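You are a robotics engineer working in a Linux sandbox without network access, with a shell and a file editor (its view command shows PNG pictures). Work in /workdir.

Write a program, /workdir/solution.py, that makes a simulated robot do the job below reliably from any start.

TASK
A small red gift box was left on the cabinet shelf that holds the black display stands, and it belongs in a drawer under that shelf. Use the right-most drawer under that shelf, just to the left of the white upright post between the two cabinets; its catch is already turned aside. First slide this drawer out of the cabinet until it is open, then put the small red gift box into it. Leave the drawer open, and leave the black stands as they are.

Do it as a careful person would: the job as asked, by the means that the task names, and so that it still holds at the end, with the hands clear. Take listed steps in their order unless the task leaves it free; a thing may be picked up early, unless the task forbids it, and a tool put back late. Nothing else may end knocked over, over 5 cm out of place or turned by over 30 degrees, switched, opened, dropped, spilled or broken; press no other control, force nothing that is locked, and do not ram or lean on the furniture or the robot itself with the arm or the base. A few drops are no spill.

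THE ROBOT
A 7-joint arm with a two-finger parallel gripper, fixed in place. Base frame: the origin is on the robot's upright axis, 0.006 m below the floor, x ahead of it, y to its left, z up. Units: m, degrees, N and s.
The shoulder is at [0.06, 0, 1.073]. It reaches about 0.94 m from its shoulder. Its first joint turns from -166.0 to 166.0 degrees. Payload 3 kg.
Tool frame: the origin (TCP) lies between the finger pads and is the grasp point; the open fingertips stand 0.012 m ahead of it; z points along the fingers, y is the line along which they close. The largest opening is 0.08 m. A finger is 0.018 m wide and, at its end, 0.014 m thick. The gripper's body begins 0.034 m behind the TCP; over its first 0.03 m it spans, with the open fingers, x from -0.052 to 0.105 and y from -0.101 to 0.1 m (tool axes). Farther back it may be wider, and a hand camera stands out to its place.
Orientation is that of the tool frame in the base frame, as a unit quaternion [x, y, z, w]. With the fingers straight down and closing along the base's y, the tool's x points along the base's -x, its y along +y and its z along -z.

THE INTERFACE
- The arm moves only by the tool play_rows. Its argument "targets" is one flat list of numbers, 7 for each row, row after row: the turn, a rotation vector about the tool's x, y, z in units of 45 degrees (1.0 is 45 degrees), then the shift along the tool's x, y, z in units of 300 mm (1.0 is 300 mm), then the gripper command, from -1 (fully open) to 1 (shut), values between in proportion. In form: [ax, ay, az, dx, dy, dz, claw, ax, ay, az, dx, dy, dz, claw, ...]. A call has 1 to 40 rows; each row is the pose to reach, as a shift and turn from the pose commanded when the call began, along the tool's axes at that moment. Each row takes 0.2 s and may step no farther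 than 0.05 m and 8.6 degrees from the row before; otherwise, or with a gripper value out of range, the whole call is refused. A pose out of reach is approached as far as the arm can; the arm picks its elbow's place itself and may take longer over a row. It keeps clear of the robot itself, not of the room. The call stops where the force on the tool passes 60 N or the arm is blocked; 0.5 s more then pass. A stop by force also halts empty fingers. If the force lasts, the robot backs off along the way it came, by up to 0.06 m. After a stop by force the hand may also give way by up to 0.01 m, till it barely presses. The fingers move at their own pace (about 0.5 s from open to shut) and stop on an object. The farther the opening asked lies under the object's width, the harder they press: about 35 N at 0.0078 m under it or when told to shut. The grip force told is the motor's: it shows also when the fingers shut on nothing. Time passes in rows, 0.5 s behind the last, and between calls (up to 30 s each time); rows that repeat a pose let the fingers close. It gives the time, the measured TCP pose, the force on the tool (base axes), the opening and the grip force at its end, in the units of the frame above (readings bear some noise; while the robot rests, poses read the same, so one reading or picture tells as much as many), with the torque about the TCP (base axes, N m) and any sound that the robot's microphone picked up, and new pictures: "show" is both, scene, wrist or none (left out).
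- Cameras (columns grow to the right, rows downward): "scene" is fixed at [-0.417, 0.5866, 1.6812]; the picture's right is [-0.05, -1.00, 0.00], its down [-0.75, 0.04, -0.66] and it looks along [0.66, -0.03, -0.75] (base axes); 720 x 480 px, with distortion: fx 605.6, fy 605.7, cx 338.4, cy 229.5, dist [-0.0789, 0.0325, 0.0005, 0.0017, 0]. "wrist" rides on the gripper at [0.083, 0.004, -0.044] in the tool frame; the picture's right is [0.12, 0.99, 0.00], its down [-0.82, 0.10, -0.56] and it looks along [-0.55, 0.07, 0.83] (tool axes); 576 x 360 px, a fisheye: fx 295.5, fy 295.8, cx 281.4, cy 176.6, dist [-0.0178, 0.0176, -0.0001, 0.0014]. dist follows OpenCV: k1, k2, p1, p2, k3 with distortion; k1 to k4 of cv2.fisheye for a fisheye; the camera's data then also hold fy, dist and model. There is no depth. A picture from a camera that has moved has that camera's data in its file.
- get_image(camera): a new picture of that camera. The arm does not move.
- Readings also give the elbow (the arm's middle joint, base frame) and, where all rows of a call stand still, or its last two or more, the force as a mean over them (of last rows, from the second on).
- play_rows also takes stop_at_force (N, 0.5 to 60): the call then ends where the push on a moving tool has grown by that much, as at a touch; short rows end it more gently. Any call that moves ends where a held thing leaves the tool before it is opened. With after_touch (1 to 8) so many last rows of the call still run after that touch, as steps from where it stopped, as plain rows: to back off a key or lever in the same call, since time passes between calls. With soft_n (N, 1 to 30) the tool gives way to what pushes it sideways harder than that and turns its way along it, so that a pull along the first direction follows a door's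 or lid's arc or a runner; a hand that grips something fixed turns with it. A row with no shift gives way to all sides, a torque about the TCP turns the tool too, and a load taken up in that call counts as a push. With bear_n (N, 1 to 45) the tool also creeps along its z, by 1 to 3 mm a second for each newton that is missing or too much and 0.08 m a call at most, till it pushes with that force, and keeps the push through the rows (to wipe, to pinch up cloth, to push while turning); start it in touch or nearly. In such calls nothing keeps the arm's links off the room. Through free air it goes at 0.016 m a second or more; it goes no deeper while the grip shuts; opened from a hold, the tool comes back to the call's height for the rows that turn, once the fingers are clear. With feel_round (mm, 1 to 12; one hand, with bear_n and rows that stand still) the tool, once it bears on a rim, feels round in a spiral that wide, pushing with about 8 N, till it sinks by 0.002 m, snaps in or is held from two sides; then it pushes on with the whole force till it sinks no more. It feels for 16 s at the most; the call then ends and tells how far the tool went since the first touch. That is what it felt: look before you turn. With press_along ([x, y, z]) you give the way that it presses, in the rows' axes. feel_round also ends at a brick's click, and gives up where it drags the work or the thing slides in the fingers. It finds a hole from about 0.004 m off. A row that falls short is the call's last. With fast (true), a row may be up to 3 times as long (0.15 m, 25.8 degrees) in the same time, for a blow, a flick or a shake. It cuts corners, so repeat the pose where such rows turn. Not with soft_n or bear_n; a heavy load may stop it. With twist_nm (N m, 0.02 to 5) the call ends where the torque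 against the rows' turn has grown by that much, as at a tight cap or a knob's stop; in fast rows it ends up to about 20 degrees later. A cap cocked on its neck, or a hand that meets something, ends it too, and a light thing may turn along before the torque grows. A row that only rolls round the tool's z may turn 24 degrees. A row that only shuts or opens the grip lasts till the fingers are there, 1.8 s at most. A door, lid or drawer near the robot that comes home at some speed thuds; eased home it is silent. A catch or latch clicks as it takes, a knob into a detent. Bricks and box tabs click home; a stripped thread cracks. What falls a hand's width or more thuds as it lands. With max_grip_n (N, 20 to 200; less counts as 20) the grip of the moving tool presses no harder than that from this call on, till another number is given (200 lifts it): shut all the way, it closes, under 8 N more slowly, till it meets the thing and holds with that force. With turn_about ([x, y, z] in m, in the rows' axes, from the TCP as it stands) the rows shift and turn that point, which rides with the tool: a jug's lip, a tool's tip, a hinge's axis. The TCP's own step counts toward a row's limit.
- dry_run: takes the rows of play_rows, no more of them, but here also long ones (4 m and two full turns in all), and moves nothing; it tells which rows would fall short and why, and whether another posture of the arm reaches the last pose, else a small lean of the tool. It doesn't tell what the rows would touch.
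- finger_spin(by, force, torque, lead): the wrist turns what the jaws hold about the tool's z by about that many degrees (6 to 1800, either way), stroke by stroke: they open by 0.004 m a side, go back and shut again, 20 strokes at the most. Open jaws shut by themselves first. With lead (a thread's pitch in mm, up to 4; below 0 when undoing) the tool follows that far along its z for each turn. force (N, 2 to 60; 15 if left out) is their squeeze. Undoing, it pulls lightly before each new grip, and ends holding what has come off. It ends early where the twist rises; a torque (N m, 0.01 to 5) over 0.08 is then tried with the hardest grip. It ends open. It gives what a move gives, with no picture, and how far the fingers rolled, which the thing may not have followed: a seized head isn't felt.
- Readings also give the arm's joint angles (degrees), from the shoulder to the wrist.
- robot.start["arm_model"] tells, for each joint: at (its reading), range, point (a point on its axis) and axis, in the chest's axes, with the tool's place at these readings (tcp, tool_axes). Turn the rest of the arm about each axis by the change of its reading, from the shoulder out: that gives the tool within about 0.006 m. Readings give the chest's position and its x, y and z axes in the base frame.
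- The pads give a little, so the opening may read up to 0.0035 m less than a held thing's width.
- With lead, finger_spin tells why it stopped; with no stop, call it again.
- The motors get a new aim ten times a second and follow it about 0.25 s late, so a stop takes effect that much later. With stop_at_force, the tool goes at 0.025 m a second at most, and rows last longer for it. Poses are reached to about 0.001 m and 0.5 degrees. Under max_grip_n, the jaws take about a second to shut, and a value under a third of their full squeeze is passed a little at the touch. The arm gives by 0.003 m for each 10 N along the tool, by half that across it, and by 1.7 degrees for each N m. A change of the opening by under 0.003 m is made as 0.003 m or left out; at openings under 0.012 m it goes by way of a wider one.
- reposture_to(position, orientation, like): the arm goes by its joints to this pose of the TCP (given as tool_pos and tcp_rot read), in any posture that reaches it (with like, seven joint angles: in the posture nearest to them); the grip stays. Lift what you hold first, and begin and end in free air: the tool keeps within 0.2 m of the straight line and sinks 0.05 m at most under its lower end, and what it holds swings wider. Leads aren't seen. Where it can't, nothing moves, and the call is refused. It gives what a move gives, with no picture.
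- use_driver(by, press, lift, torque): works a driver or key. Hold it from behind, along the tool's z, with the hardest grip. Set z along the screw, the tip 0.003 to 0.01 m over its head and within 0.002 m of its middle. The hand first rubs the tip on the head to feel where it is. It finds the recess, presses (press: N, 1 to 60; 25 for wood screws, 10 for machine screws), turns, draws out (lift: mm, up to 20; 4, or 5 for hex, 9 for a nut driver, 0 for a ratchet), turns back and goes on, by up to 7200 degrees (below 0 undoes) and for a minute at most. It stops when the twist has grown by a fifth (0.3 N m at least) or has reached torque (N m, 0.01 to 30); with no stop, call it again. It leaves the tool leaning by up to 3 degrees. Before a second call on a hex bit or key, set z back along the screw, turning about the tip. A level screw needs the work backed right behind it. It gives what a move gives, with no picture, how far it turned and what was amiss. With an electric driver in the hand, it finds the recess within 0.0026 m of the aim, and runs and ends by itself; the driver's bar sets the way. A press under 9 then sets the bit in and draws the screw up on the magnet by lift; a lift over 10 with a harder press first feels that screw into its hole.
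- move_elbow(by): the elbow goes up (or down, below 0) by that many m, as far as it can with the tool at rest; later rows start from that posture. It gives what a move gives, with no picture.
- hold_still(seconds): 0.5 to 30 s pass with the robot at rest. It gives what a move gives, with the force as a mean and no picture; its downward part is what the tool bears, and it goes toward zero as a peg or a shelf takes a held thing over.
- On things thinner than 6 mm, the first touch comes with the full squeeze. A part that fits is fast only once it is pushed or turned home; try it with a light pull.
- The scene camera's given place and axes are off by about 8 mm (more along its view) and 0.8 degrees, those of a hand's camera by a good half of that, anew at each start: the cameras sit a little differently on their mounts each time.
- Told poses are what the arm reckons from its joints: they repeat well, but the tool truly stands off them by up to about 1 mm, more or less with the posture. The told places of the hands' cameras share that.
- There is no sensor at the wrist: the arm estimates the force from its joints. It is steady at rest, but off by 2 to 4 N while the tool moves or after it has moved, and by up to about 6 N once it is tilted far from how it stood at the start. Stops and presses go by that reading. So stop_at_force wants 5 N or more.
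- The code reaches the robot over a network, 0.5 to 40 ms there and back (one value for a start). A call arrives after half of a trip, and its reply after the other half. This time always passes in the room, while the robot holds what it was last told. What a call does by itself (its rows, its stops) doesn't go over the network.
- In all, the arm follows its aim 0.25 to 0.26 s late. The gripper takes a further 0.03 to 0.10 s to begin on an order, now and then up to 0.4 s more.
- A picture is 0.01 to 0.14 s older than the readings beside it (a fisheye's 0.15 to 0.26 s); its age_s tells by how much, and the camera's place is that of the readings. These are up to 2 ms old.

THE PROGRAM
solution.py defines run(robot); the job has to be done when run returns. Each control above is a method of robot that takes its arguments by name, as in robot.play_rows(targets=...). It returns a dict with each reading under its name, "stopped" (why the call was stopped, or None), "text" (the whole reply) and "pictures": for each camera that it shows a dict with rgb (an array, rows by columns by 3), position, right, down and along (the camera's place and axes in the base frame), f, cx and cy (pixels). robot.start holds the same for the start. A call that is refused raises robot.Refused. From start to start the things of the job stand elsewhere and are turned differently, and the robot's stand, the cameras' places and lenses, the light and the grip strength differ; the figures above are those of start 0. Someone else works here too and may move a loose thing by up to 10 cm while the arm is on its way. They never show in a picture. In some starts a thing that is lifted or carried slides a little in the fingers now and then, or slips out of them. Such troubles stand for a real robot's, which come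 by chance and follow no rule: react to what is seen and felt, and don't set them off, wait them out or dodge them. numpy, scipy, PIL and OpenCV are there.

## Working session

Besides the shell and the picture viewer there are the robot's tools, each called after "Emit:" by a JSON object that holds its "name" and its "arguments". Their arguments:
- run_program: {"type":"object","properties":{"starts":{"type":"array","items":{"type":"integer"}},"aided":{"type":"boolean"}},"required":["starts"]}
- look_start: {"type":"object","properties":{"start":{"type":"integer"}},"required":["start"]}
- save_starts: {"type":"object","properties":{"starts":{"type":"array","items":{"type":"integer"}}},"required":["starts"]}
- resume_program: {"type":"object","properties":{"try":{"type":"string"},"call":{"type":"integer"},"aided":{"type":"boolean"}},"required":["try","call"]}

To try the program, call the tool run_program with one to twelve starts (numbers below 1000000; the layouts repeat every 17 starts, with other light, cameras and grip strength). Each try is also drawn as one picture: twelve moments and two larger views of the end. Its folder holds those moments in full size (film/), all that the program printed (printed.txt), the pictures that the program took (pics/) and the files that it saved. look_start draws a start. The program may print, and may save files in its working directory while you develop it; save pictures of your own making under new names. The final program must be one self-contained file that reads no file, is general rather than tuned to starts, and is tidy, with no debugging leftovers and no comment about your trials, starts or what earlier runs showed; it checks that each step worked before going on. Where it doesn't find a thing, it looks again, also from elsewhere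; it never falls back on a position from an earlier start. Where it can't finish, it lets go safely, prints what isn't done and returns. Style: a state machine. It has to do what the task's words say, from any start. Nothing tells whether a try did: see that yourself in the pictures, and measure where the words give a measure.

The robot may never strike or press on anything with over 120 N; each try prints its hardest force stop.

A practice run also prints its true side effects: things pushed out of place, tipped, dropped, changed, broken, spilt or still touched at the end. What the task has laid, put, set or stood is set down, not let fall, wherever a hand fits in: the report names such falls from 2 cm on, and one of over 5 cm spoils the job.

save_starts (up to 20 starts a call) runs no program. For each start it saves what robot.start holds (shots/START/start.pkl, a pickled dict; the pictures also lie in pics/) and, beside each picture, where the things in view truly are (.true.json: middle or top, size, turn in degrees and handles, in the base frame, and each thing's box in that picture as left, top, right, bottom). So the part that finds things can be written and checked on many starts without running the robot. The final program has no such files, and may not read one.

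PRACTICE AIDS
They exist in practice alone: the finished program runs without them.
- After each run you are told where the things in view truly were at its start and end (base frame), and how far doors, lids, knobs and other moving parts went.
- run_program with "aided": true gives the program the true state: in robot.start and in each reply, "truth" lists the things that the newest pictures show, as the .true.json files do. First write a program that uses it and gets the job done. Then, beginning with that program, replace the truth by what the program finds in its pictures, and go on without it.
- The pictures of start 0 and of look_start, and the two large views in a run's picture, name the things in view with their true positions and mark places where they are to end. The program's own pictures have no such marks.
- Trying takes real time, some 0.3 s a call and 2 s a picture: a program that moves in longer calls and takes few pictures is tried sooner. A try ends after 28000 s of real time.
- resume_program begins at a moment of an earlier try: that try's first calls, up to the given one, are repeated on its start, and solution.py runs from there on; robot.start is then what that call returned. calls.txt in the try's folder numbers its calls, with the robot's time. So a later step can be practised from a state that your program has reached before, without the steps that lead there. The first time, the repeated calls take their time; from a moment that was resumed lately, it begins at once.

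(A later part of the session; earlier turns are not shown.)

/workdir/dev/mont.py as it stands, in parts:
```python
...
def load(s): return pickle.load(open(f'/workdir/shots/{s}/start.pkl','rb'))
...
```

```bash
cd /workdir; python3 dev/stats.py | sort -n -k1 | awk '{print $1%17, $0}' | sort -n -s -k1,1 | cut -d' ' -f2-; python3 - <<'E'
import json
for s in (1,4,9):
  for t in json.load(open(f'/workdir/shots/{s}/pics/000_scene.true.json'))['things']:
    if 'long' not in t['name'] and 'picture' not in t['name']: print(s,t)
E
```

```text
0 h [0.146 0.65  0.842] inyaw 42 now 0.0 0.232 box [-0.129 -0.075  0.153] [0.037, 0.046, 0.093] -2 0 shelf 0.107 sh [0.424 0.5   0.231] tcp [0.334 0.139 0.35 ] cam [-0.331  0.46   0.839]
17 h [0.146 0.65  0.842] inyaw 42 now 0.0 0.232 box [-0.129 -0.075  0.153] [0.037, 0.046, 0.093] -2 0 shelf 0.107 sh [0.424 0.5   0.231] tcp [-0.017  0.456  0.407] cam [-0.411  1.063  0.833]
34 h [0.146 0.65  0.842] inyaw 42 now 0.0 0.232 box [-0.129 -0.075  0.153] [0.037, 0.046, 0.093] -2 0 shelf 0.107 sh [0.424 0.5   0.231] tcp [0.333 0.062 0.388] cam [-0.143  0.766  0.64 ]
51 h [0.146 0.65  0.842] inyaw 42 now 0.0 0.232 box [-0.129 -0.075  0.153] [0.037, 0.046, 0.093] -2 0 shelf 0.107 sh [0.424 0.5   0.231] tcp [-0.071  0.305  0.324] cam [-0.586  0.474  0.629]
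1 h [0.489 0.366 0.963] inyaw 44 now 0.0 0.27 box [-0.209 -0.051  0.181] [0.043, 0.054, 0.108] -35 4 shelf 0.124 sh [-0.033  0.563  0.11 ] tcp [-0.009  0.171  0.379] cam [-0.752  0.204  0.753]
18 h [0.489 0.366 0.963] inyaw 44 now 0.0 0.27 box [-0.209 -0.051  0.181] [0.043, 0.054, 0.108] -35 4 shelf 0.124 sh [-0.033  0.563  0.11 ] tcp [0.122 0.287 0.436] cam [-0.841  0.138  0.63 ]
35 h [0.489 0.366 0.963] inyaw 44 now 0.0 0.27 box [-0.209 -0.051  0.181] [0.043, 0.054, 0.108] -35 4 shelf 0.124 sh [-0.033  0.563  0.11 ] tcp [0.205 0.341 0.357] cam [-0.765  0.743  0.944]
52 h [0.489 0.366 0.963] inyaw 44 now 0.0 0.27 box [-0.209 -0.051  0.181] [0.043, 0.054, 0.108] -35 4 shelf 0.124 sh [-0.033  0.563  0.11 ] tcp [0.169 0.11  0.366] cam [-0.624  0.407  0.789]
2 h [ 0.396 -0.532  0.857] inyaw -46 now 0.0 0.24 box [-0.152 -0.02   0.162] [0.038, 0.048, 0.096] -80 0 shelf 0.114 sh [-0.125  0.617  0.216] tcp [0.211 0.397 0.399] cam [-0.543  0.439  0.756]
19 h [ 0.396 -0.532  0.857] inyaw -46 now 0.0 0.24 box [-0.152 -0.02   0.162] [0.038, 0.048, 0.096] -80 0 shelf 0.114 sh [-0.125  0.617  0.216] tcp [-0.233  0.298  0.369] cam [0.485 0.337 0.799]
36 h [ 0.396 -0.532  0.857] inyaw -46 now 0.0 0.24 box [-0.152 -0.02   0.162] [0.038, 0.048, 0.096] -80 0 shelf 0.114 sh [-0.126  0.617  0.216] tcp [-0.211  0.285  0.394] cam [-0.724  0.426  0.602]
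53 h [ 0.396 -0.532  0.857] inyaw -46 now 0.0 0.24 box [-0.152 -0.02   0.162] [0.038, 0.048, 0.096] -80 0 shelf 0.114 sh [-0.126  0.617  0.216] tcp [-0.231  0.238  0.369] cam [-0.791  0.236  0.621]
3 h [0.268 0.696 0.838] inyaw 45 now 0.0 0.23 box [-0.043 -0.044  0.154] [0.037, 0.046, 0.092] -22 4 shelf 0.106 sh [0.35  0.637 0.235] tcp [0.198 0.207 0.328] cam [-0.195  0.598  0.827]
20 h [0.269 0.695 0.838] inyaw 45 now 0.0 0.23 box [-0.045 -0.044  0.154] [0.037, 0.046, 0.092] -22 4 shelf 0.106 sh [0.348 0.637 0.235] tcp [0.092 0.304 0.356] cam [0.543 0.138 0.841]
37 h [0.269 0.695 0.838] inyaw 45 now 0.0 0.23 box [-0.044 -0.044  0.154] [0.037, 0.046, 0.092] -22 4 shelf 0.106 sh [0.348 0.637 0.235] tcp [-0.134  0.451  0.336] cam [-0.609  0.302  0.795]
54 h [0.269 0.695 0.838] inyaw 45 now 0.0 0.23 box [-0.045 -0.043  0.154] [0.037, 0.046, 0.092] -22 4 shelf 0.106 sh [0.348 0.637 0.235] tcp [0.141 0.24  0.4  ] cam [-0.657  0.172  0.702]
4 h [0.485 0.6   0.837] inyaw 88 now 0.0 0.233 box [-0.156 -0.055  0.154] [0.037, 0.047, 0.093] 4 0 shelf 0.107 sh [-0.4    0.617  0.236] tcp [-0.395  0.207  0.312] cam [0.185 0.445 0.853]
21 h [0.485 0.6   0.837] inyaw 88 now 0.0 0.233 box [-0.156 -0.055  0.154] [0.037, 0.047, 0.093] 4 0 shelf 0.107 sh [-0.401  0.617  0.236] tcp [-0.195  0.126  0.314] cam [0.188 0.662 0.692]
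38 h [0.485 0.599 0.837] inyaw 88 now 0.0 0.233 box [-0.156 -0.056  0.154] [0.037, 0.047, 0.093] 4 0 shelf 0.107 sh [-0.401  0.615  0.236] tcp [-0.188  0.36   0.352] cam [0.291 0.474 0.801]
55 h [0.485 0.6   0.837] inyaw 88 now 0.0 0.233 box [-0.156 -0.055  0.154] [0.037, 0.047, 0.093] 4 0 shelf 0.107 sh [-0.401  0.617  0.236] tcp [-0.483  0.24   0.413] cam [0.284 1.    0.761]
5 h [0.241 0.586 0.943] inyaw 49 now 0.0 0.259 box [-0.093 -0.039  0.174] [0.042, 0.052, 0.104] 48 5 shelf 0.119 sh [0.243 0.563 0.13 ] tcp [0.393 0.158 0.393] cam [-0.324  0.739  0.661]
22 h [0.241 0.586 0.943] inyaw 49 now 0.0 0.259 box [-0.092 -0.038  0.174] [0.042, 0.052, 0.104] 48 5 shelf 0.119 sh [0.243 0.563 0.13 ] tcp [0.197 0.112 0.404] cam [-0.315  0.71   0.714]
39 h [0.241 0.586 0.943] inyaw 49 now 0.0 0.259 box [-0.093 -0.039  0.174] [0.042, 0.052, 0.104] 48 5 shelf 0.119 sh [0.243 0.563 0.13 ] tcp [-0.089  0.176  0.356] cam [-0.501  0.372  0.865]
56 h [0.241 0.586 0.943] inyaw 49 now 0.0 0.259 box [-0.093 -0.039  0.174] [0.042, 0.052, 0.104] 48 5 shelf 0.119 sh [0.243 0.563 0.13 ] tcp [-0.019  0.164  0.331] cam [-0.58  0.3   0.83]
6 h [ 0.416 -0.524  0.935] inyaw -39 now 0.0 0.261 box [-0.075 -0.076  0.172] [0.042, 0.052, 0.104] 24 0 shelf 0.120 sh [-0.184  0.606  0.138] tcp [0.255 0.384 0.397] cam [-0.604  0.322  0.811]
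23 h [ 0.416 -0.524  0.935] inyaw -39 now 0.0 0.261 box [-0.075 -0.076  0.172] [0.042, 0.052, 0.104] 24 0 shelf 0.120 sh [-0.184  0.606  0.138] tcp [0.004 0.228 0.416] cam [0.479 0.49  0.867]
40 h [ 0.416 -0.524  0.935] inyaw -39 now 0.0 0.261 box [-0.075 -0.076  0.172] [0.042, 0.052, 0.104] 24 0 shelf 0.120 sh [-0.184  0.606  0.138] tcp [-0.163  0.153  0.417] cam [-1.245  0.862  1.005]
7 h [0.221 0.631 0.921] inyaw 85 now 0.0 0.258 box [-0.111 -0.051  0.172] [0.041, 0.052, 0.103] -20 4 shelf 0.119 sh [-0.11   0.642  0.152] tcp [-0.068  0.197  0.423] cam [-0.912  0.529  0.921]
24 h [0.221 0.631 0.921] inyaw 85 now 0.0 0.258 box [-0.113 -0.051  0.172] [0.041, 0.052, 0.103] -21 4 shelf 0.119 sh [-0.11   0.642  0.152] tcp [0.228 0.392 0.384] cam [-0.679  0.33   0.678]
41 h [0.221 0.631 0.921] inyaw 85 now 0.0 0.258 box [-0.112 -0.051  0.172] [0.041, 0.052, 0.103] -21 4 shelf 0.119 sh [-0.11   0.642  0.152] tcp [0.112 0.176 0.341] cam [0.516 0.612 0.639]
8 h [0.383 0.621 0.843] inyaw 45 now 0.0 0.236 box [-0.177 -0.051  0.158] [0.038, 0.047, 0.094] 56 3 shelf 0.109 sh [0.215 0.666 0.23 ] tcp [0.233 0.316 0.315] cam [-0.415  0.698  0.607]
25 h [0.383 0.621 0.843] inyaw 45 now 0.0 0.236 box [-0.177 -0.052  0.158] [0.038, 0.047, 0.094] 56 3 shelf 0.109 sh [0.215 0.666 0.23 ] tcp [0.315 0.36  0.342] cam [-0.3    0.663  0.734]
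42 h [0.383 0.621 0.843] inyaw 45 now 0.0 0.236 box [-0.177 -0.05   0.158] [0.038, 0.047, 0.094] 56 3 shelf 0.109 sh [0.215 0.666 0.23 ] tcp [0.359 0.322 0.404] cam [-0.444  0.369  0.844]
9 h [0.254 0.58  0.856] inyaw 94 now 0.0 0.24 box [-0.151 -0.042  0.16 ] [0.038, 0.048, 0.096] 56 4 shelf 0.110 sh [-0.234  0.565  0.217] tcp [-0.422  0.081  0.354] cam [0.281 0.613 0.679]
26 h [0.254 0.58  0.856] inyaw 94 now 0.0 0.24 box [-0.151 -0.042  0.16 ] [0.038, 0.048, 0.096] 56 4 shelf 0.110 sh [-0.234  0.565  0.217] tcp [-0.066  0.108  0.327] cam [0.342 0.684 0.605]
43 h [0.254 0.58  0.856] inyaw 94 now 0.0 0.24 box [-0.151 -0.042  0.16 ] [0.038, 0.048, 0.096] 56 4 shelf 0.110 sh [-0.234  0.565  0.217] tcp [-0.174  0.137  0.326] cam [0.192 0.624 0.781]
10 h [0.325 0.686 0.862] inyaw 46 now 0.0 0.237 box [-0.073 -0.045  0.158] [0.038, 0.047, 0.095] -55 4 shelf 0.109 sh [0.283 0.679 0.211] tcp [-0.062  0.263  0.402] cam [0.707 0.296 0.628]
27 h [0.325 0.685 0.862] inyaw 46 now 0.0 0.237 box [-0.073 -0.045  0.158] [0.038, 0.047, 0.095] -55 4 shelf 0.109 sh [0.282 0.678 0.211] tcp [-0.11   0.48   0.394] cam [0.557 0.29  0.86 ]
44 h [0.325 0.686 0.862] inyaw 46 now 0.0 0.237 box [-0.073 -0.045  0.158] [0.038, 0.047, 0.095] -55 4 shelf 0.109 sh [0.283 0.679 0.211] tcp [0.285 0.279 0.381] cam [-0.658  0.22   0.652]
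11 h [0.249 0.616 0.941] inyaw 52 now 0.0 0.261 box [-0.052 -0.05   0.174] [0.042, 0.052, 0.104] -33 4 shelf 0.120 sh [0.231 0.601 0.132] tcp [0.104 0.16  0.416] cam [-0.575  0.836  0.984]
28 h [0.249 0.616 0.941] inyaw 52 now 0.0 0.261 box [-0.051 -0.05   0.174] [0.042, 0.052, 0.104] -33 4 shelf 0.120 sh [0.231 0.601 0.132] tcp [0.176 0.172 0.334] cam [-0.644  0.505  1.154]
45 h [0.249 0.616 0.941] inyaw 52 now 0.0 0.261 box [-0.051 -0.05   0.174] [0.042, 0.052, 0.104] -32 4 shelf 0.120 sh [0.232 0.601 0.132] tcp [-0.099  0.458  0.373] cam [-0.502  0.377  0.892]
12 h [0.488 0.453 0.858] inyaw 43 now 0.0 0.237 box [-0.151 -0.06   0.156] [0.038, 0.047, 0.095] -89 0 shelf 0.109 sh [0.04  0.622 0.215] tcp [-0.188  0.183  0.39 ] cam [0.613 0.378 0.658]
29 h [0.487 0.453 0.858] inyaw 43 now 0.0 0.237 box [-0.15  -0.06   0.156] [0.038, 0.047, 0.095] -89 0 shelf 0.109 sh [0.04  0.621 0.215] tcp [0.028 0.209 0.398] cam [-0.512  0.587  0.69 ]
46 h [0.487 0.453 0.858] inyaw 43 now 0.0 0.237 box [-0.15  -0.06   0.156] [0.038, 0.047, 0.095] -89 0 shelf 0.109 sh [0.04  0.621 0.215] tcp [0.002 0.195 0.35 ] cam [-0.772  0.176  0.621]
13 h [0.128 0.73  0.852] inyaw 50 now 0.0 0.234 box [-0.04  -0.055  0.156] [0.037, 0.047, 0.094] 53 3 shelf 0.108 sh [0.414 0.605 0.221] tcp [-0.041  0.382  0.362] cam [0.965 0.327 0.876]
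30 h [0.128 0.73  0.852] inyaw 50 now 0.0 0.234 box [-0.039 -0.055  0.156] [0.037, 0.047, 0.094] 53 3 shelf 0.108 sh [0.414 0.605 0.221] tcp [-0.007  0.475  0.377] cam [0.664 0.22  0.787]
47 h [0.128 0.73  0.852] inyaw 50 now 0.0 0.234 box [-0.039 -0.056  0.156] [0.037, 0.047, 0.094] 53 3 shelf 0.108 sh [0.414 0.605 0.221] tcp [0.372 0.114 0.388] cam [-0.34   0.532  0.797]
14 h [0.639 0.236 0.845] inyaw -3 now 0.0 0.236 box [-0.153 -0.066  0.156] [0.038, 0.047, 0.094] -79 0 shelf 0.109 sh [0.265 0.567 0.228] tcp [-0.098  0.217  0.388] cam [0.564 0.253 0.763]
31 h [0.639 0.236 0.845] inyaw -3 now 0.0 0.236 box [-0.153 -0.066  0.156] [0.038, 0.047, 0.094] -79 0 shelf 0.109 sh [0.265 0.566 0.228] tcp [0.179 0.109 0.333] cam [-0.317  0.554  0.818]
48 h [0.639 0.236 0.845] inyaw -3 now 0.0 0.236 box [-0.153 -0.066  0.156] [0.038, 0.047, 0.094] -79 0 shelf 0.109 sh [0.265 0.567 0.228] tcp [-0.017  0.343  0.385] cam [-0.265  0.752  0.634]
15 h [0.365 0.543 0.939] inyaw 41 now 0.0 0.261 box [-0.075 -0.065  0.172] [0.042, 0.052, 0.104] -15 0 shelf 0.120 sh [0.21  0.586 0.134] tcp [0.126 0.149 0.428] cam [-1.482  1.196  1.246]
32 h [0.365 0.543 0.939] inyaw 41 now 0.0 0.261 box [-0.075 -0.065  0.172] [0.042, 0.052, 0.104] -15 0 shelf 0.120 sh [0.21  0.586 0.134] tcp [-0.04   0.194  0.409] cam [-0.687  0.32   0.706]
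49 h [0.365 0.543 0.939] inyaw 41 now 0.0 0.261 box [-0.075 -0.065  0.172] [0.042, 0.052, 0.104] -15 0 shelf 0.120 sh [0.206 0.588 0.134] tcp [-0.149  0.269  0.371] cam [-0.938  0.652  0.781]
16 h [ 0.761 -0.387  0.837] inyaw 6 now 0.0 0.233 box [-0.17  -0.043  0.155] [0.037, 0.047, 0.093] 13 5 shelf 0.107 sh [-0.462  0.654  0.236] tcp [-0.065  0.569  0.385] cam [0.459 0.438 0.861]
33 h [ 0.761 -0.387  0.837] inyaw 6 now 0.0 0.233 box [-0.17  -0.041  0.155] [0.037, 0.047, 0.093] 12 5 shelf 0.107 sh [-0.462  0.654  0.236] tcp [-0.132  0.534  0.351] cam [0.397 0.687 1.199]
50 h [ 0.761 -0.387  0.837] inyaw 6 now 0.0 0.233 box [-0.17  -0.041  0.155] [0.037, 0.047, 0.093] 12 5 shelf 0.107 sh [-0.462  0.654  0.236] tcp [-0.415  0.254  0.335] cam [0.139 0.652 0.709]
1 {'name': 'short cabinet fourth drawer', 'centre': [0.6, 0.473, 0.945], 'handles': [[0.489, 0.366, 0.963]], 'moves': 'slides', 'axis': [-0.72, -0.69, 0.0], 'now': 0.0, 'shut_open': [0.0, 0.27], 'box': [260, 245, 306, 411]}
1 {'name': 'gift box', 'centre': [0.381, 0.552, 1.144], 'size': [0.043, 0.054, 0.108], 'yaw': 9.0, 'tilt': 4, 'foot_top_z': [1.087, 1.2], 'box': [185, 282, 254, 376]}
1 {'name': 'short cabinet fourth drawer catch', 'centre': [0.529, 0.343, 1.066], 'handles': [[0.526, 0.328, 1.066]], 'moves': 'turns', 'axis': [-0.72, -0.69, 0.0], 'pivot': [0.499, 0.375, 1.066], 'now': 90.0, 'shut_open': [0.0, 90.0], 'box': [285, 246, 307, 281]}
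1 {'name': 'plate easel', 'centre': [0.611, 0.488, 1.487], 'size': [0.119, 0.119, 0.151], 'yaw': -56.0, 'tilt': 0, 'foot_top_z': [1.411, 1.562], 'box': [82, 41, 208, 94]}
1 {'name': 'display stand', 'centre': [0.537, 0.502, 1.134], 'size': [0.161, 0.078, 0.094], 'yaw': -45.0, 'tilt': 0, 'foot_top_z': [1.087, 1.181], 'box': [164, 225, 241, 322]}
1 {'name': 'copper tumbler', 'centre': [0.645, 0.4, 1.133], 'size': [0.071, 0.072, 0.092], 'yaw': 94.0, 'tilt': 0, 'foot_top_z': [1.087, 1.179], 'box': [198, 174, 245, 240]}
1 {'name': 'brass wall plate', 'centre': [0.607, 0.485, 1.539], 'size': [0.245, 0.065, 0.238], 'yaw': -56.0, 'tilt': 1, 'foot_top_z': [1.419, 1.658], 'box': [52, -27, 196, 78]}
4 {'name': 'short cabinet fourth drawer', 'centre': [0.49, 0.732, 0.821], 'handles': [[0.485, 0.6, 0.837]], 'moves': 'slides', 'axis': [-0.04, -1.0, 0.0], 'now': 0.0, 'shut_open': [0.0, 0.233], 'box': [428, 268, 568, 403]}
4 {'name': 'gift box', 'centre': [0.331, 0.661, 0.991], 'size': [0.037, 0.047, 0.093], 'yaw': 92.0, 'tilt': 0, 'foot_top_z': [0.944, 1.037], 'box': [421, 178, 464, 243]}
4 {'name': 'short cabinet second glass door', 'centre': [-0.074, 0.669, 1.215], 'handles': [[0.161, 0.652, 1.145]], 'moves': 'slides', 'axis': [-1.0, 0.04, 0.0], 'now': 0.4164, 'shut_open': [0.0, 0.466], 'box': [188, -19, 387, 190]}
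4 {'name': 'short cabinet third drawer catch', 'centre': [0.21, 0.621, 0.887], 'handles': [[0.21, 0.611, 0.88]], 'moves': 'turns', 'axis': [-0.04, -1.0, 0.0], 'pivot': [0.21, 0.622, 0.925], 'now': -0.0, 'shut_open': [0.0, 90.0], 'box': [359, 207, 374, 239]}
4 {'name': 'display stand', 'centre': [0.076, 0.718, 0.982], 'size': [0.13, 0.063, 0.076], 'yaw': 15.0, 'tilt': 0, 'foot_top_z': [0.944, 1.02], 'box': [313, 92, 388, 158]}
4 {'name': 'short cabinet second drawer catch', 'centre': [-0.065, 0.632, 0.887], 'handles': [[-0.065, 0.622, 0.88]], 'moves': 'turns', 'axis': [-0.04, -1.0, 0.0], 'pivot': [-0.065, 0.633, 0.925], 'now': -0.0, 'shut_open': [0.0, 90.0], 'box': [261, 129, 276, 160]}
4 {'name': 'short cabinet first glass door', 'centre': [-0.191, 0.662, 1.215], 'handles': [[-0.43, 0.663, 1.145]], 'moves': 'slides', 'axis': [1.0, -0.04, 0.0], 'now': 0.0, 'shut_open': [0.0, 0.513], 'box': [188, -19, 330, 160]}
4 {'name': 'display stand', 'centre': [0.242, 0.723, 0.982], 'size': [0.13, 0.063, 0.076], 'yaw': 2.0, 'tilt': 0, 'foot_top_z': [0.944, 1.02], 'box': [383, 132, 460, 201]}
4 {'name': 'display stand', 'centre': [-0.093, 0.737, 0.982], 'size': [0.13, 0.063, 0.076], 'yaw': -1.0, 'tilt': 0, 'foot_top_z': [0.944, 1.02], 'box': [265, 49, 328, 114]}
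9 {'name': 'short cabinet fourth drawer', 'centre': [0.245, 0.716, 0.839], 'handles': [[0.254, 0.58, 0.856]], 'moves': 'slides', 'axis': [0.07, -1.0, 0.0], 'now': 0.0, 'shut_open': [0.0, 0.24], 'box': [393, 274, 542, 394]}
9 {'name': 'gift box', 'centre': [0.1, 0.611, 1.016], 'size': [0.038, 0.048, 0.096], 'yaw': 150.0, 'tilt': 4, 'foot_top_z': [0.966, 1.067], 'box': [375, 189, 414, 252]}
9 {'name': 'short cabinet second glass door', 'centre': [-0.347, 0.589, 1.245], 'handles': [[-0.105, 0.597, 1.173]], 'moves': 'slides', 'axis': [-1.0, -0.07, 0.0], 'now': 0.4503, 'shut_open': [0.0, 0.481], 'box': [116, -19, 325, 211]}
9 {'name': 'display stand', 'centre': [-0.149, 0.672, 1.009], 'size': [0.148, 0.072, 0.086], 'yaw': 3.0, 'tilt': 0, 'foot_top_z': [0.966, 1.053], 'box': [282, 135, 353, 201]}
9 {'name': 'short cabinet first glass door', 'centre': [-0.445, 0.57, 1.245], 'handles': [[-0.691, 0.545, 1.173]], 'moves': 'slides', 'axis': [1.0, 0.07, 0.0], 'now': 0.0006, 'shut_open': [0.0, 0.529], 'box': [87, -19, 285, 198]}
9 {'name': 'display stand', 'centre': [-0.324, 0.659, 1.009], 'size': [0.148, 0.072, 0.086], 'yaw': 6.0, 'tilt': 0, 'foot_top_z': [0.966, 1.053], 'box': [223, 114, 291, 174]}
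9 {'name': 'short cabinet third drawer catch', 'centre': [-0.03, 0.572, 0.907], 'handles': [[-0.029, 0.561, 0.9]], 'moves': 'turns', 'axis': [0.07, -1.0, 0.0], 'pivot': [-0.03, 0.573, 0.947], 'now': -0.0, 'shut_open': [0.0, 90.0], 'box': [317, 229, 331, 265]}
9 {'name': 'print box', 'centre': [-0.21, 0.776, 1.37], 'size': [0.346, 0.192, 0.231], 'yaw': 4.0, 'tilt': 0, 'foot_top_z': [1.255, 1.486], 'box': [226, -19, 430, 52]}
9 {'name': 'short cabinet second drawer catch', 'centre': [-0.313, 0.553, 0.907], 'handles': [[-0.312, 0.542, 0.9]], 'moves': 'turns', 'axis': [0.07, -1.0, 0.0], 'pivot': [-0.313, 0.554, 0.947], 'now': -0.0, 'shut_open': [0.0, 90.0], 'box': [217, 182, 231, 215]}
9 {'name': 'display stand', 'centre': [0.019, 0.685, 1.009], 'size': [0.148, 0.072, 0.086], 'yaw': 3.0, 'tilt': 0, 'foot_top_z': [0.966, 1.053], 'box': [344, 158, 425, 228]}
9 {'name': 'display stand', 'centre': [-0.158, 0.755, 1.009], 'size': [0.148, 0.072, 0.086], 'yaw': 5.0, 'tilt': 0, 'foot_top_z': [0.966, 1.053], 'box': [306, 121, 378, 183]}
9 {'name': 'display stand', 'centre': [-0.333, 0.746, 1.009], 'size': [0.148, 0.072, 0.086], 'yaw': 1.0, 'tilt': 0, 'foot_top_z': [0.966, 1.053], 'box': [253, 101, 316, 159]}
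9 {'name': 'display stand', 'centre': [0.016, 0.771, 1.009], 'size': [0.148, 0.072, 0.086], 'yaw': 4.0, 'tilt': 0, 'foot_top_z': [0.966, 1.053], 'box': [372, 142, 448, 210]}
```

```bash
cd /workdir; cat > dev/base.py <<'E'
import pickle
import numpy as np, cv2
from scipy.spatial.transform import Rotation as Rot
np.set_printoptions(precision=4,suppress=True,linewidth=200)
UP=np.array([0,0,1.])
def unit(v): v=np.asarray(v,float); return v/np.linalg.norm(v)
class Kin:
    def __init__(s,start):
        m=start['arm_model']; C=np.array(start['chest axes']).T; o=np.array(start['chest position'])
        s.q0=np.radians(m['at']); s.lim=np.radians(m['range']); s.pt=np.array(m['point'])@C.T+o
        s.ax=np.array([unit(a) for a in m['axis']])@C.T; s.tcp=C@m['tcp']+o
        s.R=Rot.from_matrix(C@np.array(m['tool_axes']).T).as_matrix()
    def fk(s,q):
        R=np.eye(3); t=np.zeros(3); P=[];A=[]
        for i in range(7):
            P.append(R@s.pt[i]+t); A.append(R@s.ax[i])
            Ri=cv2.Rodrigues(s.ax[i]*(q[i]-s.q0[i]))[0]
            t=t+R@(s.pt[i]-Ri@s.pt[i]); R=R@Ri
        return R@s.tcp+t,R@s.R,np.array(P),np.array(A)
class Arm:
    def __init__(s,robot):
        s.r=robot; s.last=robot.start; s.claw=-1; s.log=[]; s.sync(); s.log.append(('start',robot.start))
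    def sync(s):
        s.p=np.array(s.last['tool_pos']); s.R=Rot.from_quat(s.last['tcp_rot']).as_matrix()
    def rows(s,p,R,step=0.04,turn=7.5,claw=None):
        d=s.R.T@(p-s.p); w=Rot.from_matrix(s.R.T@R).as_rotvec(degrees=True)
        n=int(max(1,np.ceil(np.linalg.norm(d)/step),np.ceil(np.linalg.norm(w)/turn))); n=min(n,40)
        return [float(x) for k in range(1,n+1) for x in (*(w*k/n/45),*(d*k/n/0.3),s.claw)]
    def go(s,p,R=None,step=0.04,turn=7.5,claw=None,tag='',**kw):
        if R is None: R=s.R
        if claw is not None: s.claw=claw
        s.last=s.r.play_rows(targets=s.rows(p,R,step,turn),**kw); s.sync()
        print(tag,'err',s.p-p,'q',s.last['joint angles'],'F',s.last['ft_force'],'gap',s.last['finger_gap'],s.last['gripper_force'],s.last['stopped'])
        s.log.append((tag,s.last))
        return s.last
    def save(s):
        pickle.dump(s.log,open('log.pkl','wb'))
def frame_from_truth(truth):
    T=truth['things'] if isinstance(truth,dict) and 'things' in truth else truth
    N={t['name']:t for t in T}
    dr=N['short cabinet fourth drawer']; h=np.array(dr['handles'][0]); a=-unit(dr['axis'])
    M=np.array([a,np.cross(UP,a),UP]).T
    return h,M,dr['shut_open'][1]/0.25,N
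def tool(M,yaw,pitch,roll=0):
    """cabinet axes: x inward, y left, z up. roll 0: camera under the hand."""
    R0=np.array([[0,0,-1.],[0,1,0],[1,0,0]]).T
    return M@Rot.from_euler('ZY',[yaw,pitch],degrees=True).as_matrix()@R0@Rot.from_euler('z',roll,degrees=True).as_matrix()
E
cat > dev/e1.py <<'E'
def run(robot):
    print(type(robot.start['truth']), str(robot.start['truth'])[:300])
    h,M,s,N=frame_from_truth(robot.start['truth'])
    a=Arm(robot)
    W=lambda *v:h+M@np.array(v)
    try:
        a.go(a.p-M[:,0]*0.06)
        print(a.last['text'])
        a.go(W(-0.18,0.0,0.28),tool(M,0,70),show='both',tag='v0')
        print(a.last['text'])
        a.go(W(-0.14,0.0,0.12),tool(M,0,60),show='both',tag='v1')
        a.go(W(-0.07,0.0,0.06),tool(M,0,60),show='both',tag='v2')
        a.go(W(-0.06,0.0,0.0),tool(M,0,45),show='both',tag='v3')
        a.go(W(-0.06,-0.08,0.10),tool(M,20,60),show='wrist',tag='v4')
        a.go(W(-0.06,0.08,0.10),tool(M,-20,60),show='wrist',tag='v5')
        a.go(W(-0.02,0.0,0.16),tool(M,0,65),show='wrist',tag='v6')
        a.go(W(-0.06,0.1,0.25),tool(M,0,55),show='wrist',tag='v7')
        a.go(W(-0.10,0.0,0.2),tool(M,0,35,-90),tag='t')
        a.go(W(-0.04,0.0,0.0),tool(M,20,20,-90),show='both',tag='v8')
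        a.go(W(-0.10,0.0,0.1),tool(M,20,30,-175),tag='t')
        a.go(W(-0.03,0.0,0.02),tool(M,0,25,-180),show='both',tag='v9')
        print(robot.dry_run(targets=a.rows(W(-0.3,0,0),tool(M,0,0,-90))))
    finally:
        a.save()
E
cat dev/base.py dev/e1.py > solution.py
```

```text
(no output)
```

Emit:
{"name": "run_program", "arguments": {"starts": [3], "aided": true}}

```text
start 3: the program ran to its end; ended at 26 s after 14 calls; force stops 0; side effects: none; picture: runs/004_start3/film.png
truly, at the start (base frame, m): short cabinet fourth drawer middle [0.362, 0.787, 0.823], slid to 0.0 (shut 0.0, open 0.23); gift box middle [0.269, 0.758, 0.992], turned -157.0 degrees; bag of wadding middle [0.495, 0.589, 0.975]; short cabinet fourth drawer catch middle [0.303, 0.676, 0.926], turned to 90.0 degrees (shut 0.0, open 90.0); long cabinet first drawer catch middle [0.496, 0.478, 0.888], turned to -0.0 degrees (shut 0.0, open 90.0); display stand middle [0.378, 0.74, 0.981], turned -46.0 degrees; plate easel middle [0.372, 0.8, 1.285], turned -56.0 degrees; picture frame middle [0.634, 0.605, 1.226], turned -45.0 degrees; picture frame middle [0.634, 0.607, 1.236], turned -45.0 degrees; picture frame middle [0.633, 0.606, 1.256], turned -45.0 degrees; picture frame middle [0.636, 0.606, 1.246], turned -46.0 degrees; brass wall plate middle [0.368, 0.798, 1.329], turned -56.0 degrees; picture frame middle [0.637, 0.606, 1.266], turned -46.0 degrees; picture frame middle [0.636, 0.605, 1.276], turned -45.0 degrees; picture frame middle [0.636, 0.607, 1.286], turned -45.0 degrees; picture frame middle [0.637, 0.606, 1.296], turned -45.0 degrees
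truly, at the end (base frame, m): short cabinet fourth drawer middle [0.362, 0.787, 0.823], slid to 0.0 (shut 0.0, open 0.23); gift box middle [0.269, 0.758, 0.992], turned -157.0 degrees; short cabinet fourth drawer catch middle [0.303, 0.676, 0.926], turned to 90.0 degrees (shut 0.0, open 90.0); display stand middle [0.378, 0.74, 0.981], turned -46.0 degrees; display stand middle [0.257, 0.872, 0.981], turned -47.0 degrees; display stand middle [0.438, 0.804, 0.981], turned -44.0 degrees; short cabinet third drawer catch middle [0.086, 0.897, 0.888], turned to -0.0 degrees (shut 0.0, open 90.0); display stand middle [0.319, 0.931, 0.981], turned -49.0 degrees; bag of wadding middle [0.495, 0.589, 0.975]; short cabinet third drawer middle [0.172, 0.981, 0.823], slid to 0.0 (shut 0.0, open 0.23); long cabinet first drawer catch middle [0.496, 0.478, 0.888], turned to -0.0 degrees (shut 0.0, open 90.0); display stand middle [0.144, 0.985, 0.981], turned -47.0 degrees; long cabinet first drawer middle [0.583, 0.563, 0.823], slid to 0.0 (shut 0.0, open 0.23); display stand middle [0.2, 1.051, 0.981], turned -50.0 degrees; plate easel middle [0.372, 0.8, 1.285], turned -56.0 degrees; tape roll middle [0.241, 0.884, 0.479], turned -48.0 degrees
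truly, parts that move: short cabinet fourth drawer slides from 0 (shut) to 230 (open) mm: 0 at the start, 0 to 0 on the way, 0 at the end; short cabinet fourth drawer catch turns from 0 (shut) to 90 (open) degrees: 90 at the start, 90 to 90 on the way, 90 at the end; long cabinet first drawer catch turns from 0 (shut) to 90 (open) degrees: -0 at the start, -0 to -0 on the way, -0 at the end; short cabinet third drawer catch turns from 0 (shut) to 90 (open) degrees: -0 at the start, -0 to -0 on the way, -0 at the end; short cabinet third drawer slides from 0 (shut) to 230 (open) mm: 0 at the start, 0 to 0 on the way, 0 at the end; long cabinet first drawer slides from 0 (shut) to 230 (open) mm: 0 at the start, 0 to 0 on the way, 0 at the end
.046, 0.092], 'yaw': -157.0, 'tilt': 4, 'foot_top_z': [0.944, 1.04]}, {'name': 'short cabinet fourth drawer catch', 'centre': [0.303, 0.676, 0.926], 'handles': [[0.3, 0.663, 0.926]], 'moves': 'turns', 'axis': [-0.71, -0.7, 0.0], 'pivot': [0.276, 0.703, 0.926], 'now': 90.0, 'shut_open': [0.0, 90.0]}, {'name': 'display stand', 'centre': [0.378, 0.74, 0.981], 'size': [0.127, 0.062, 0.074], 'yaw': -46.0, 'tilt': 0, 'foot_top_z': [0.944, 1.018]}, {'name': 'display stand', 'centre': [0.257, 0.872, 0.981], 'size': [0.127, 0.062, 0.074], 'yaw': -47.0, 'tilt': 0, 'foot_top_z': [0.944, 1.018]}, {'name': 'display stand', 'centre': [0.438, 0.804, 0.981], 'size': [0.127, 0.062, 0.074], 'yaw': -44.0, 'tilt': 0, 'foot_top_z': [0.944, 1.018]}, {'name': 'short cabinet third drawer catch', 'centre': [0.086, 0.897, 0.888], 'handles': [[0.078, 0.89, 0.881]], 'moves': 'turns', 'axis': [-0.71, -0.7, 0.0], 'pivot': [0.086, 0.897, 0.926], 'now': -0.0, 'shut_open': [0.0, 90.0]}, {'name': 'display stand', 'centre': [0.319, 0.931, 0.981], 'size': [0.127, 0.062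, 0.074], 'yaw': -49.0, 'tilt': 0, 'foot_top_z': [0.944, 1.018]}, {'name': 'bag of wadding', 'centre': [0.495, 0.589, 0.975], 'corners': [[0.483, 0.626, 0.99], [0.46, 0.571, 0.996], [0.516, 0.553, 0.966], [0.537, 0.596, 0.957]], 'top_z': 1.006}, {'name': 'short cabinet third drawer', 'centre': [0.172, 0.981, 0.823], 'handles': [[0.078, 0.89, 0.838]], 'moves': 'slides', 'axis': [-0.71, -0.7, 0.0], 'now': 0.0, 'shut_open': [0.0, 0.23]}, {'name': 'long cabinet first drawer catch', 'centre': [0.496, 0.478, 0.888], 'handles': [[0.488, 0.471, 0.881]], 'moves': 'turns', 'axis': [-0.71, -0.7, 0.0], 'pivot': [0.496, 0.478, 0.926], 'now': -0.0, 'shut_open': [0.0, 90.0]}, {'name': 'display stand', 'centre': [0.144, 0.985, 0.981], 'size': [0.127, 0.062, 0.074], 'yaw': -47.0, 'tilt': 0, 'foot_top_z': [0.944, 1.018]}, {'name': 'long cabinet first drawer', 'centre': [0.583, 0.563, 0.823], 'handles': [[0.488, 0.471, 0.838]], 'moves': 'slides', 'axis': [-0.71, -0.7, 0.0], 'now': 0.0, 'shut_open': [0.0, 0.23]}, {'name': 'display stand', 'centre': [0.2, 1.051, 0.981], 'size': [0.127, 0.062, 0.074], 'yaw': -50.0, 'tilt': 0, 'foot_top_z': [0.944, 1.018]}, {'name': 'plate easel', 'centre': [0.372, 0.8, 1.285], 'size': [0.101, 0.101, 0.129], 'yaw': -56.0, 'tilt': 0, 'foot_top_z': [1.221, 1.35]}, {'name': 'tape roll', 'centre': [0.241, 0.884, 0.479], 'size': [0.09, 0.09, 0.044], 'yaw': -48.0, 'tilt': 0, 'foot_top_z': [0.457, 0.501]}], 'pictures': {}}
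```

```bash
cd /workdir; ls runs/004_start3 runs/004_start3/*/; cut -c1-400 runs/004_start3/printed.txt; cat runs/004_start3/calls.txt | cut -c1-200
```

```text
runs/004_start3:
calls.txt
film
film.png
log.pkl
pics
printed.txt
solution.py

runs/004_start3/film/:
00_0s.png
01_4s.png
02_4s.png
03_5s.png
04_7s.png
05_9s.png
06_9s.png
07_16s.png
08_22s.png
09_26s.png
10_26s.png
11_26s.png

runs/004_start3/pics/:
000_scene.json
000_scene.png
000_wrist.json
000_wrist.png
002_scene.json
002_scene.png
002_wrist.json
002_wrist.png
003_scene.json
003_scene.png
003_wrist.json
003_wrist.png
004_scene.json
004_scene.png
004_wrist.json
004_wrist.png
005_scene.json
005_scene.png
005_wrist.json
005_wrist.png
006_wrist.json
006_wrist.png
007_wrist.json
007_wrist.png
008_wrist.json
008_wrist.png
010_wrist.json
010_wrist.png
012_scene.json
012_scene.png
012_wrist.json
012_wrist.png
014_scene.json
014_scene.png
014_wrist.json
014_wrist.png
<class 'list'> [{'name': 'short cabinet fourth drawer', 'centre': [0.362, 0.787, 0.823], 'handles': [[0.268, 0.696, 0.838]], 'moves': 'slides', 'axis': [-0.71, -0.7, 0.0], 'now': 0.0, 'shut_open': [0.0, 0.23]}, {'name': 'gift box', 'centre': [0.269, 0.758, 0.992], 'size': [0.037, 0.046, 0.092], 'yaw': -157.0, 'til
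 err [-0.0007  0.0003  0.    ] q [64.7, -29.0, 1.8, 133.6, 0.9, 75.3, 66.1] F [0.1, -1.0, -0.4] gap 0.08 0.0 None
clock: 0.9
tool_pos: [0.2167, 0.3677, 1.1658]
tcp_rot: [0.0, 1.0, 0.001, 0.001]
ft_force: [0.1, -1.0, -0.4]
torque: [0.18, 0.27, 0.01]
finger_gap: 0.08
gripper_force: 0.0
joint angles: [64.7, -29.0, 1.8, 133.6, 0.9, 75.3, 66.1]
elbow: [0.023, -0.0722, 1.3888]
joints allow a turn about the tool's z of: [60.0, -330.0]
chest position: [0.0, -0.0001, 1.073]
chest axes: [[1.0, 0.0, 0.0], [0.0, 1.0, 0.0], [0.0, 0.0, 1.0]]
v0 err [ 0.0013 -0.0003 -0.0001] q [70.3, -4.7, 14.1, 121.7, -15.3, 48.5, 48.7] F [-0.6, -0.6, 1.7] gap 0.08 0.0 None
clock: 3.6
tool_pos: [0.1411, 0.5693, 1.1179]
tcp_rot: [-0.373, 0.912, 0.066, 0.159]
ft_force: [-0.6, -0.6, 1.7]
torque: [0.21, 0.14, 0.11]
finger_gap: 0.08
gripper_force: 0.0
joint angles: [70.3, -4.7, 14.1, 121.7, -15.3, 48.5, 48.7]
elbow: [0.059, 0.057, 1.3949]
joints allow a turn about the tool's z of: [70.0, -260.0]
chest position: [0.0, -0.0002, 1.073]
chest axes: [[1.0, 0.0, 0.0], [0.0, 1.0, 0.0], [0.0, 0.0, 1.0]]
v1 err [-0.     -0.0006  0.0004] q [74.1, 12.1, 5.7, 127.1, -50.7, 23.5, 78.9] F [-1.7, -0.8, 3.4] gap 0.08 0.1 None
v2 err [-0.0011  0.0002 -0.0006] q [72.7, 26.9, 2.8, 114.6, -54.2, 19.9, 79.0] F [-2.4, -0.7, 3.1] gap 0.08 0.1 None
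v3 err [ 0.002  -0.0001  0.    ] q [119.5, 51.0, -52.6, 110.9, -65.9, -7.6, 115.4] F [-2.4, 0.5, 3.3] gap 0.08 0.0 None
v4 err [-0.0026  0.0005 -0.0001] q [53.8, 18.9, 12.4, 126.1, -37.3, 6.6, 36.0] F [-1.9, -1.5, 2.5] gap 0.08 0.0 None
v5 err [ 0.0017 -0.0008  0.0001] q [85.0, 32.3, -0.1, 97.1, -40.0, 41.7, 88.7] F [-1.9, 0.5, 2.4] gap 0.08 0.0 None
v6 err [-0.0012  0.0002  0.0009] q [68.1, 23.4, 8.1, 104.2, -28.8, 33.9, 51.5] F [-1.0, 1.1, 1.9] gap 0.08 0.1 None
v7 err [0.0005 0.0007 0.    ] q [79.2, 20.7, 7.4, 96.7, -38.9, 41.9, 65.7] F [-2.4, 0.2, 1.8] gap 0.08 0.1 None
t err [-0.0001 -0.0005 -0.0003] q [76.5, 8.1, 2.9, 122.9, -91.8, 28.0, 23.5] F [-3.5, 1.8, 4.7] gap 0.08 0.1 None
v8 err [-0.0002 -0.0005 -0.0005] q [71.4, 37.2, 5.2, 111.8, -162.3, 40.4, 76.9] F [-2.5, -0.7, 6.3] gap 0.08 0.0 None
t err [0.0006 0.0004 0.0003] q [97.8, 20.7, -20.8, 117.9, -152.0, 17.5, -8.5] F [-3.8, -0.7, 4.2] gap 0.08 0.0 None
v9 err [-0.0006 -0.0008 -0.0006] q [101.8, 40.2, -26.2, 106.1, -121.9, 27.9, -21.8] F [-3.2, 0.4, 5.7] gap 0.08 0.1 None
{'stopped': None, 'text': 'every row is in reach', 'every row is in reach': '', 'truth': [{'name': 'short cabinet fourth drawer', 'centre': [0.362, 0.787, 0.823], 'handles': [[0.268, 0.696, 0.838]], 'moves': 'slides', 'axis': [-0.71, -0.7, 0.0], 'now': 0.0, 'shut_open': [0.0, 0.23]}, {'name': 'gift box', 'centre': [0.269, 0.758, 0.992], 'size': [0.037, 0.046, 0.092], 'yaw': -157.0, 'tilt': 4, 'foo
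1 0.9 s play_rows
2 3.6 s play_rows
3 5.1 s play_rows
4 7.0 s play_rows
5 9.5 s play_rows
6 11.6 s play_rows
7 14.3 s play_rows
8 15.5 s play_rows
9 17.0 s play_rows
10 20.1 s play_rows
11 22.0 s play_rows
12 25.0 s play_rows
13 26.3 s play_rows
14 26.3 s dry_run
```

View /workdir/runs/004_start3/film.png

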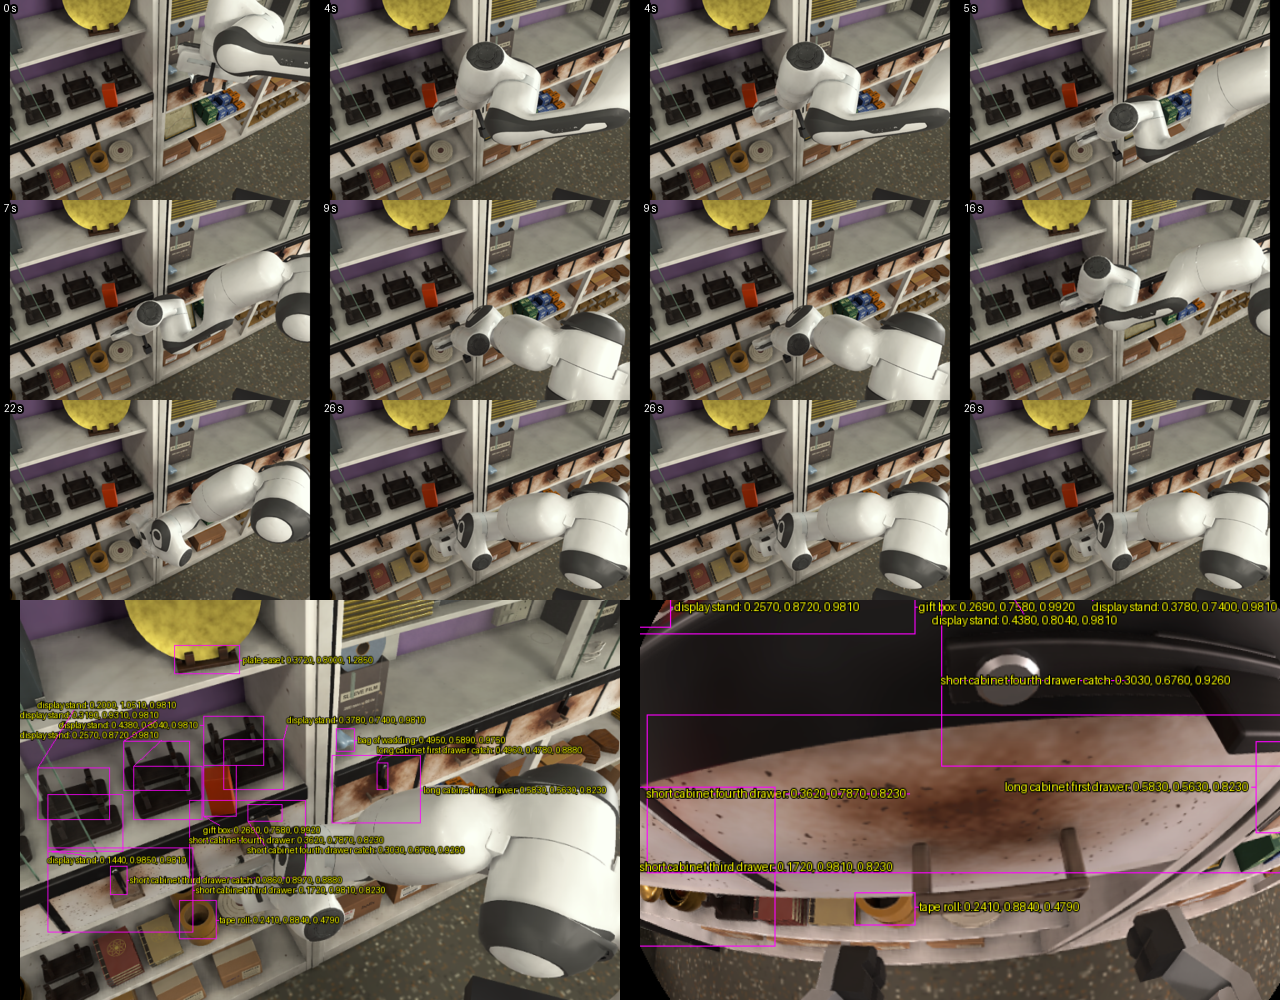

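```bash
cd /workdir; cat > dev/wm.py <<'E'
import sys,glob,cv2,numpy as np
d=sys.argv[1]; cam=sys.argv[2] if len(sys.argv)>2 else 'wrist'
fs=sorted(glob.glob(f'{d}/pics/*_{cam}.png'))
if len(sys.argv)>3: fs=eval('fs['+sys.argv[3]+']')
ims=[]
for f in fs:
    im=cv2.imread(f); cv2.putText(im,f.split('/')[-1][:3],(5,20),0,0.6,(0,255,0),2); ims.append(im)
c=3 if cam=='wrist' else 2
while len(ims)%c: ims.append(ims[0]*0)
cv2.imwrite('/workdir/dev/w.png',np.vstack([np.hstack(ims[i:i+c]) for i in range(0,len(ims),c)]))
E
python3 dev/wm.py runs/004_start3
```

```text
(no output)
```

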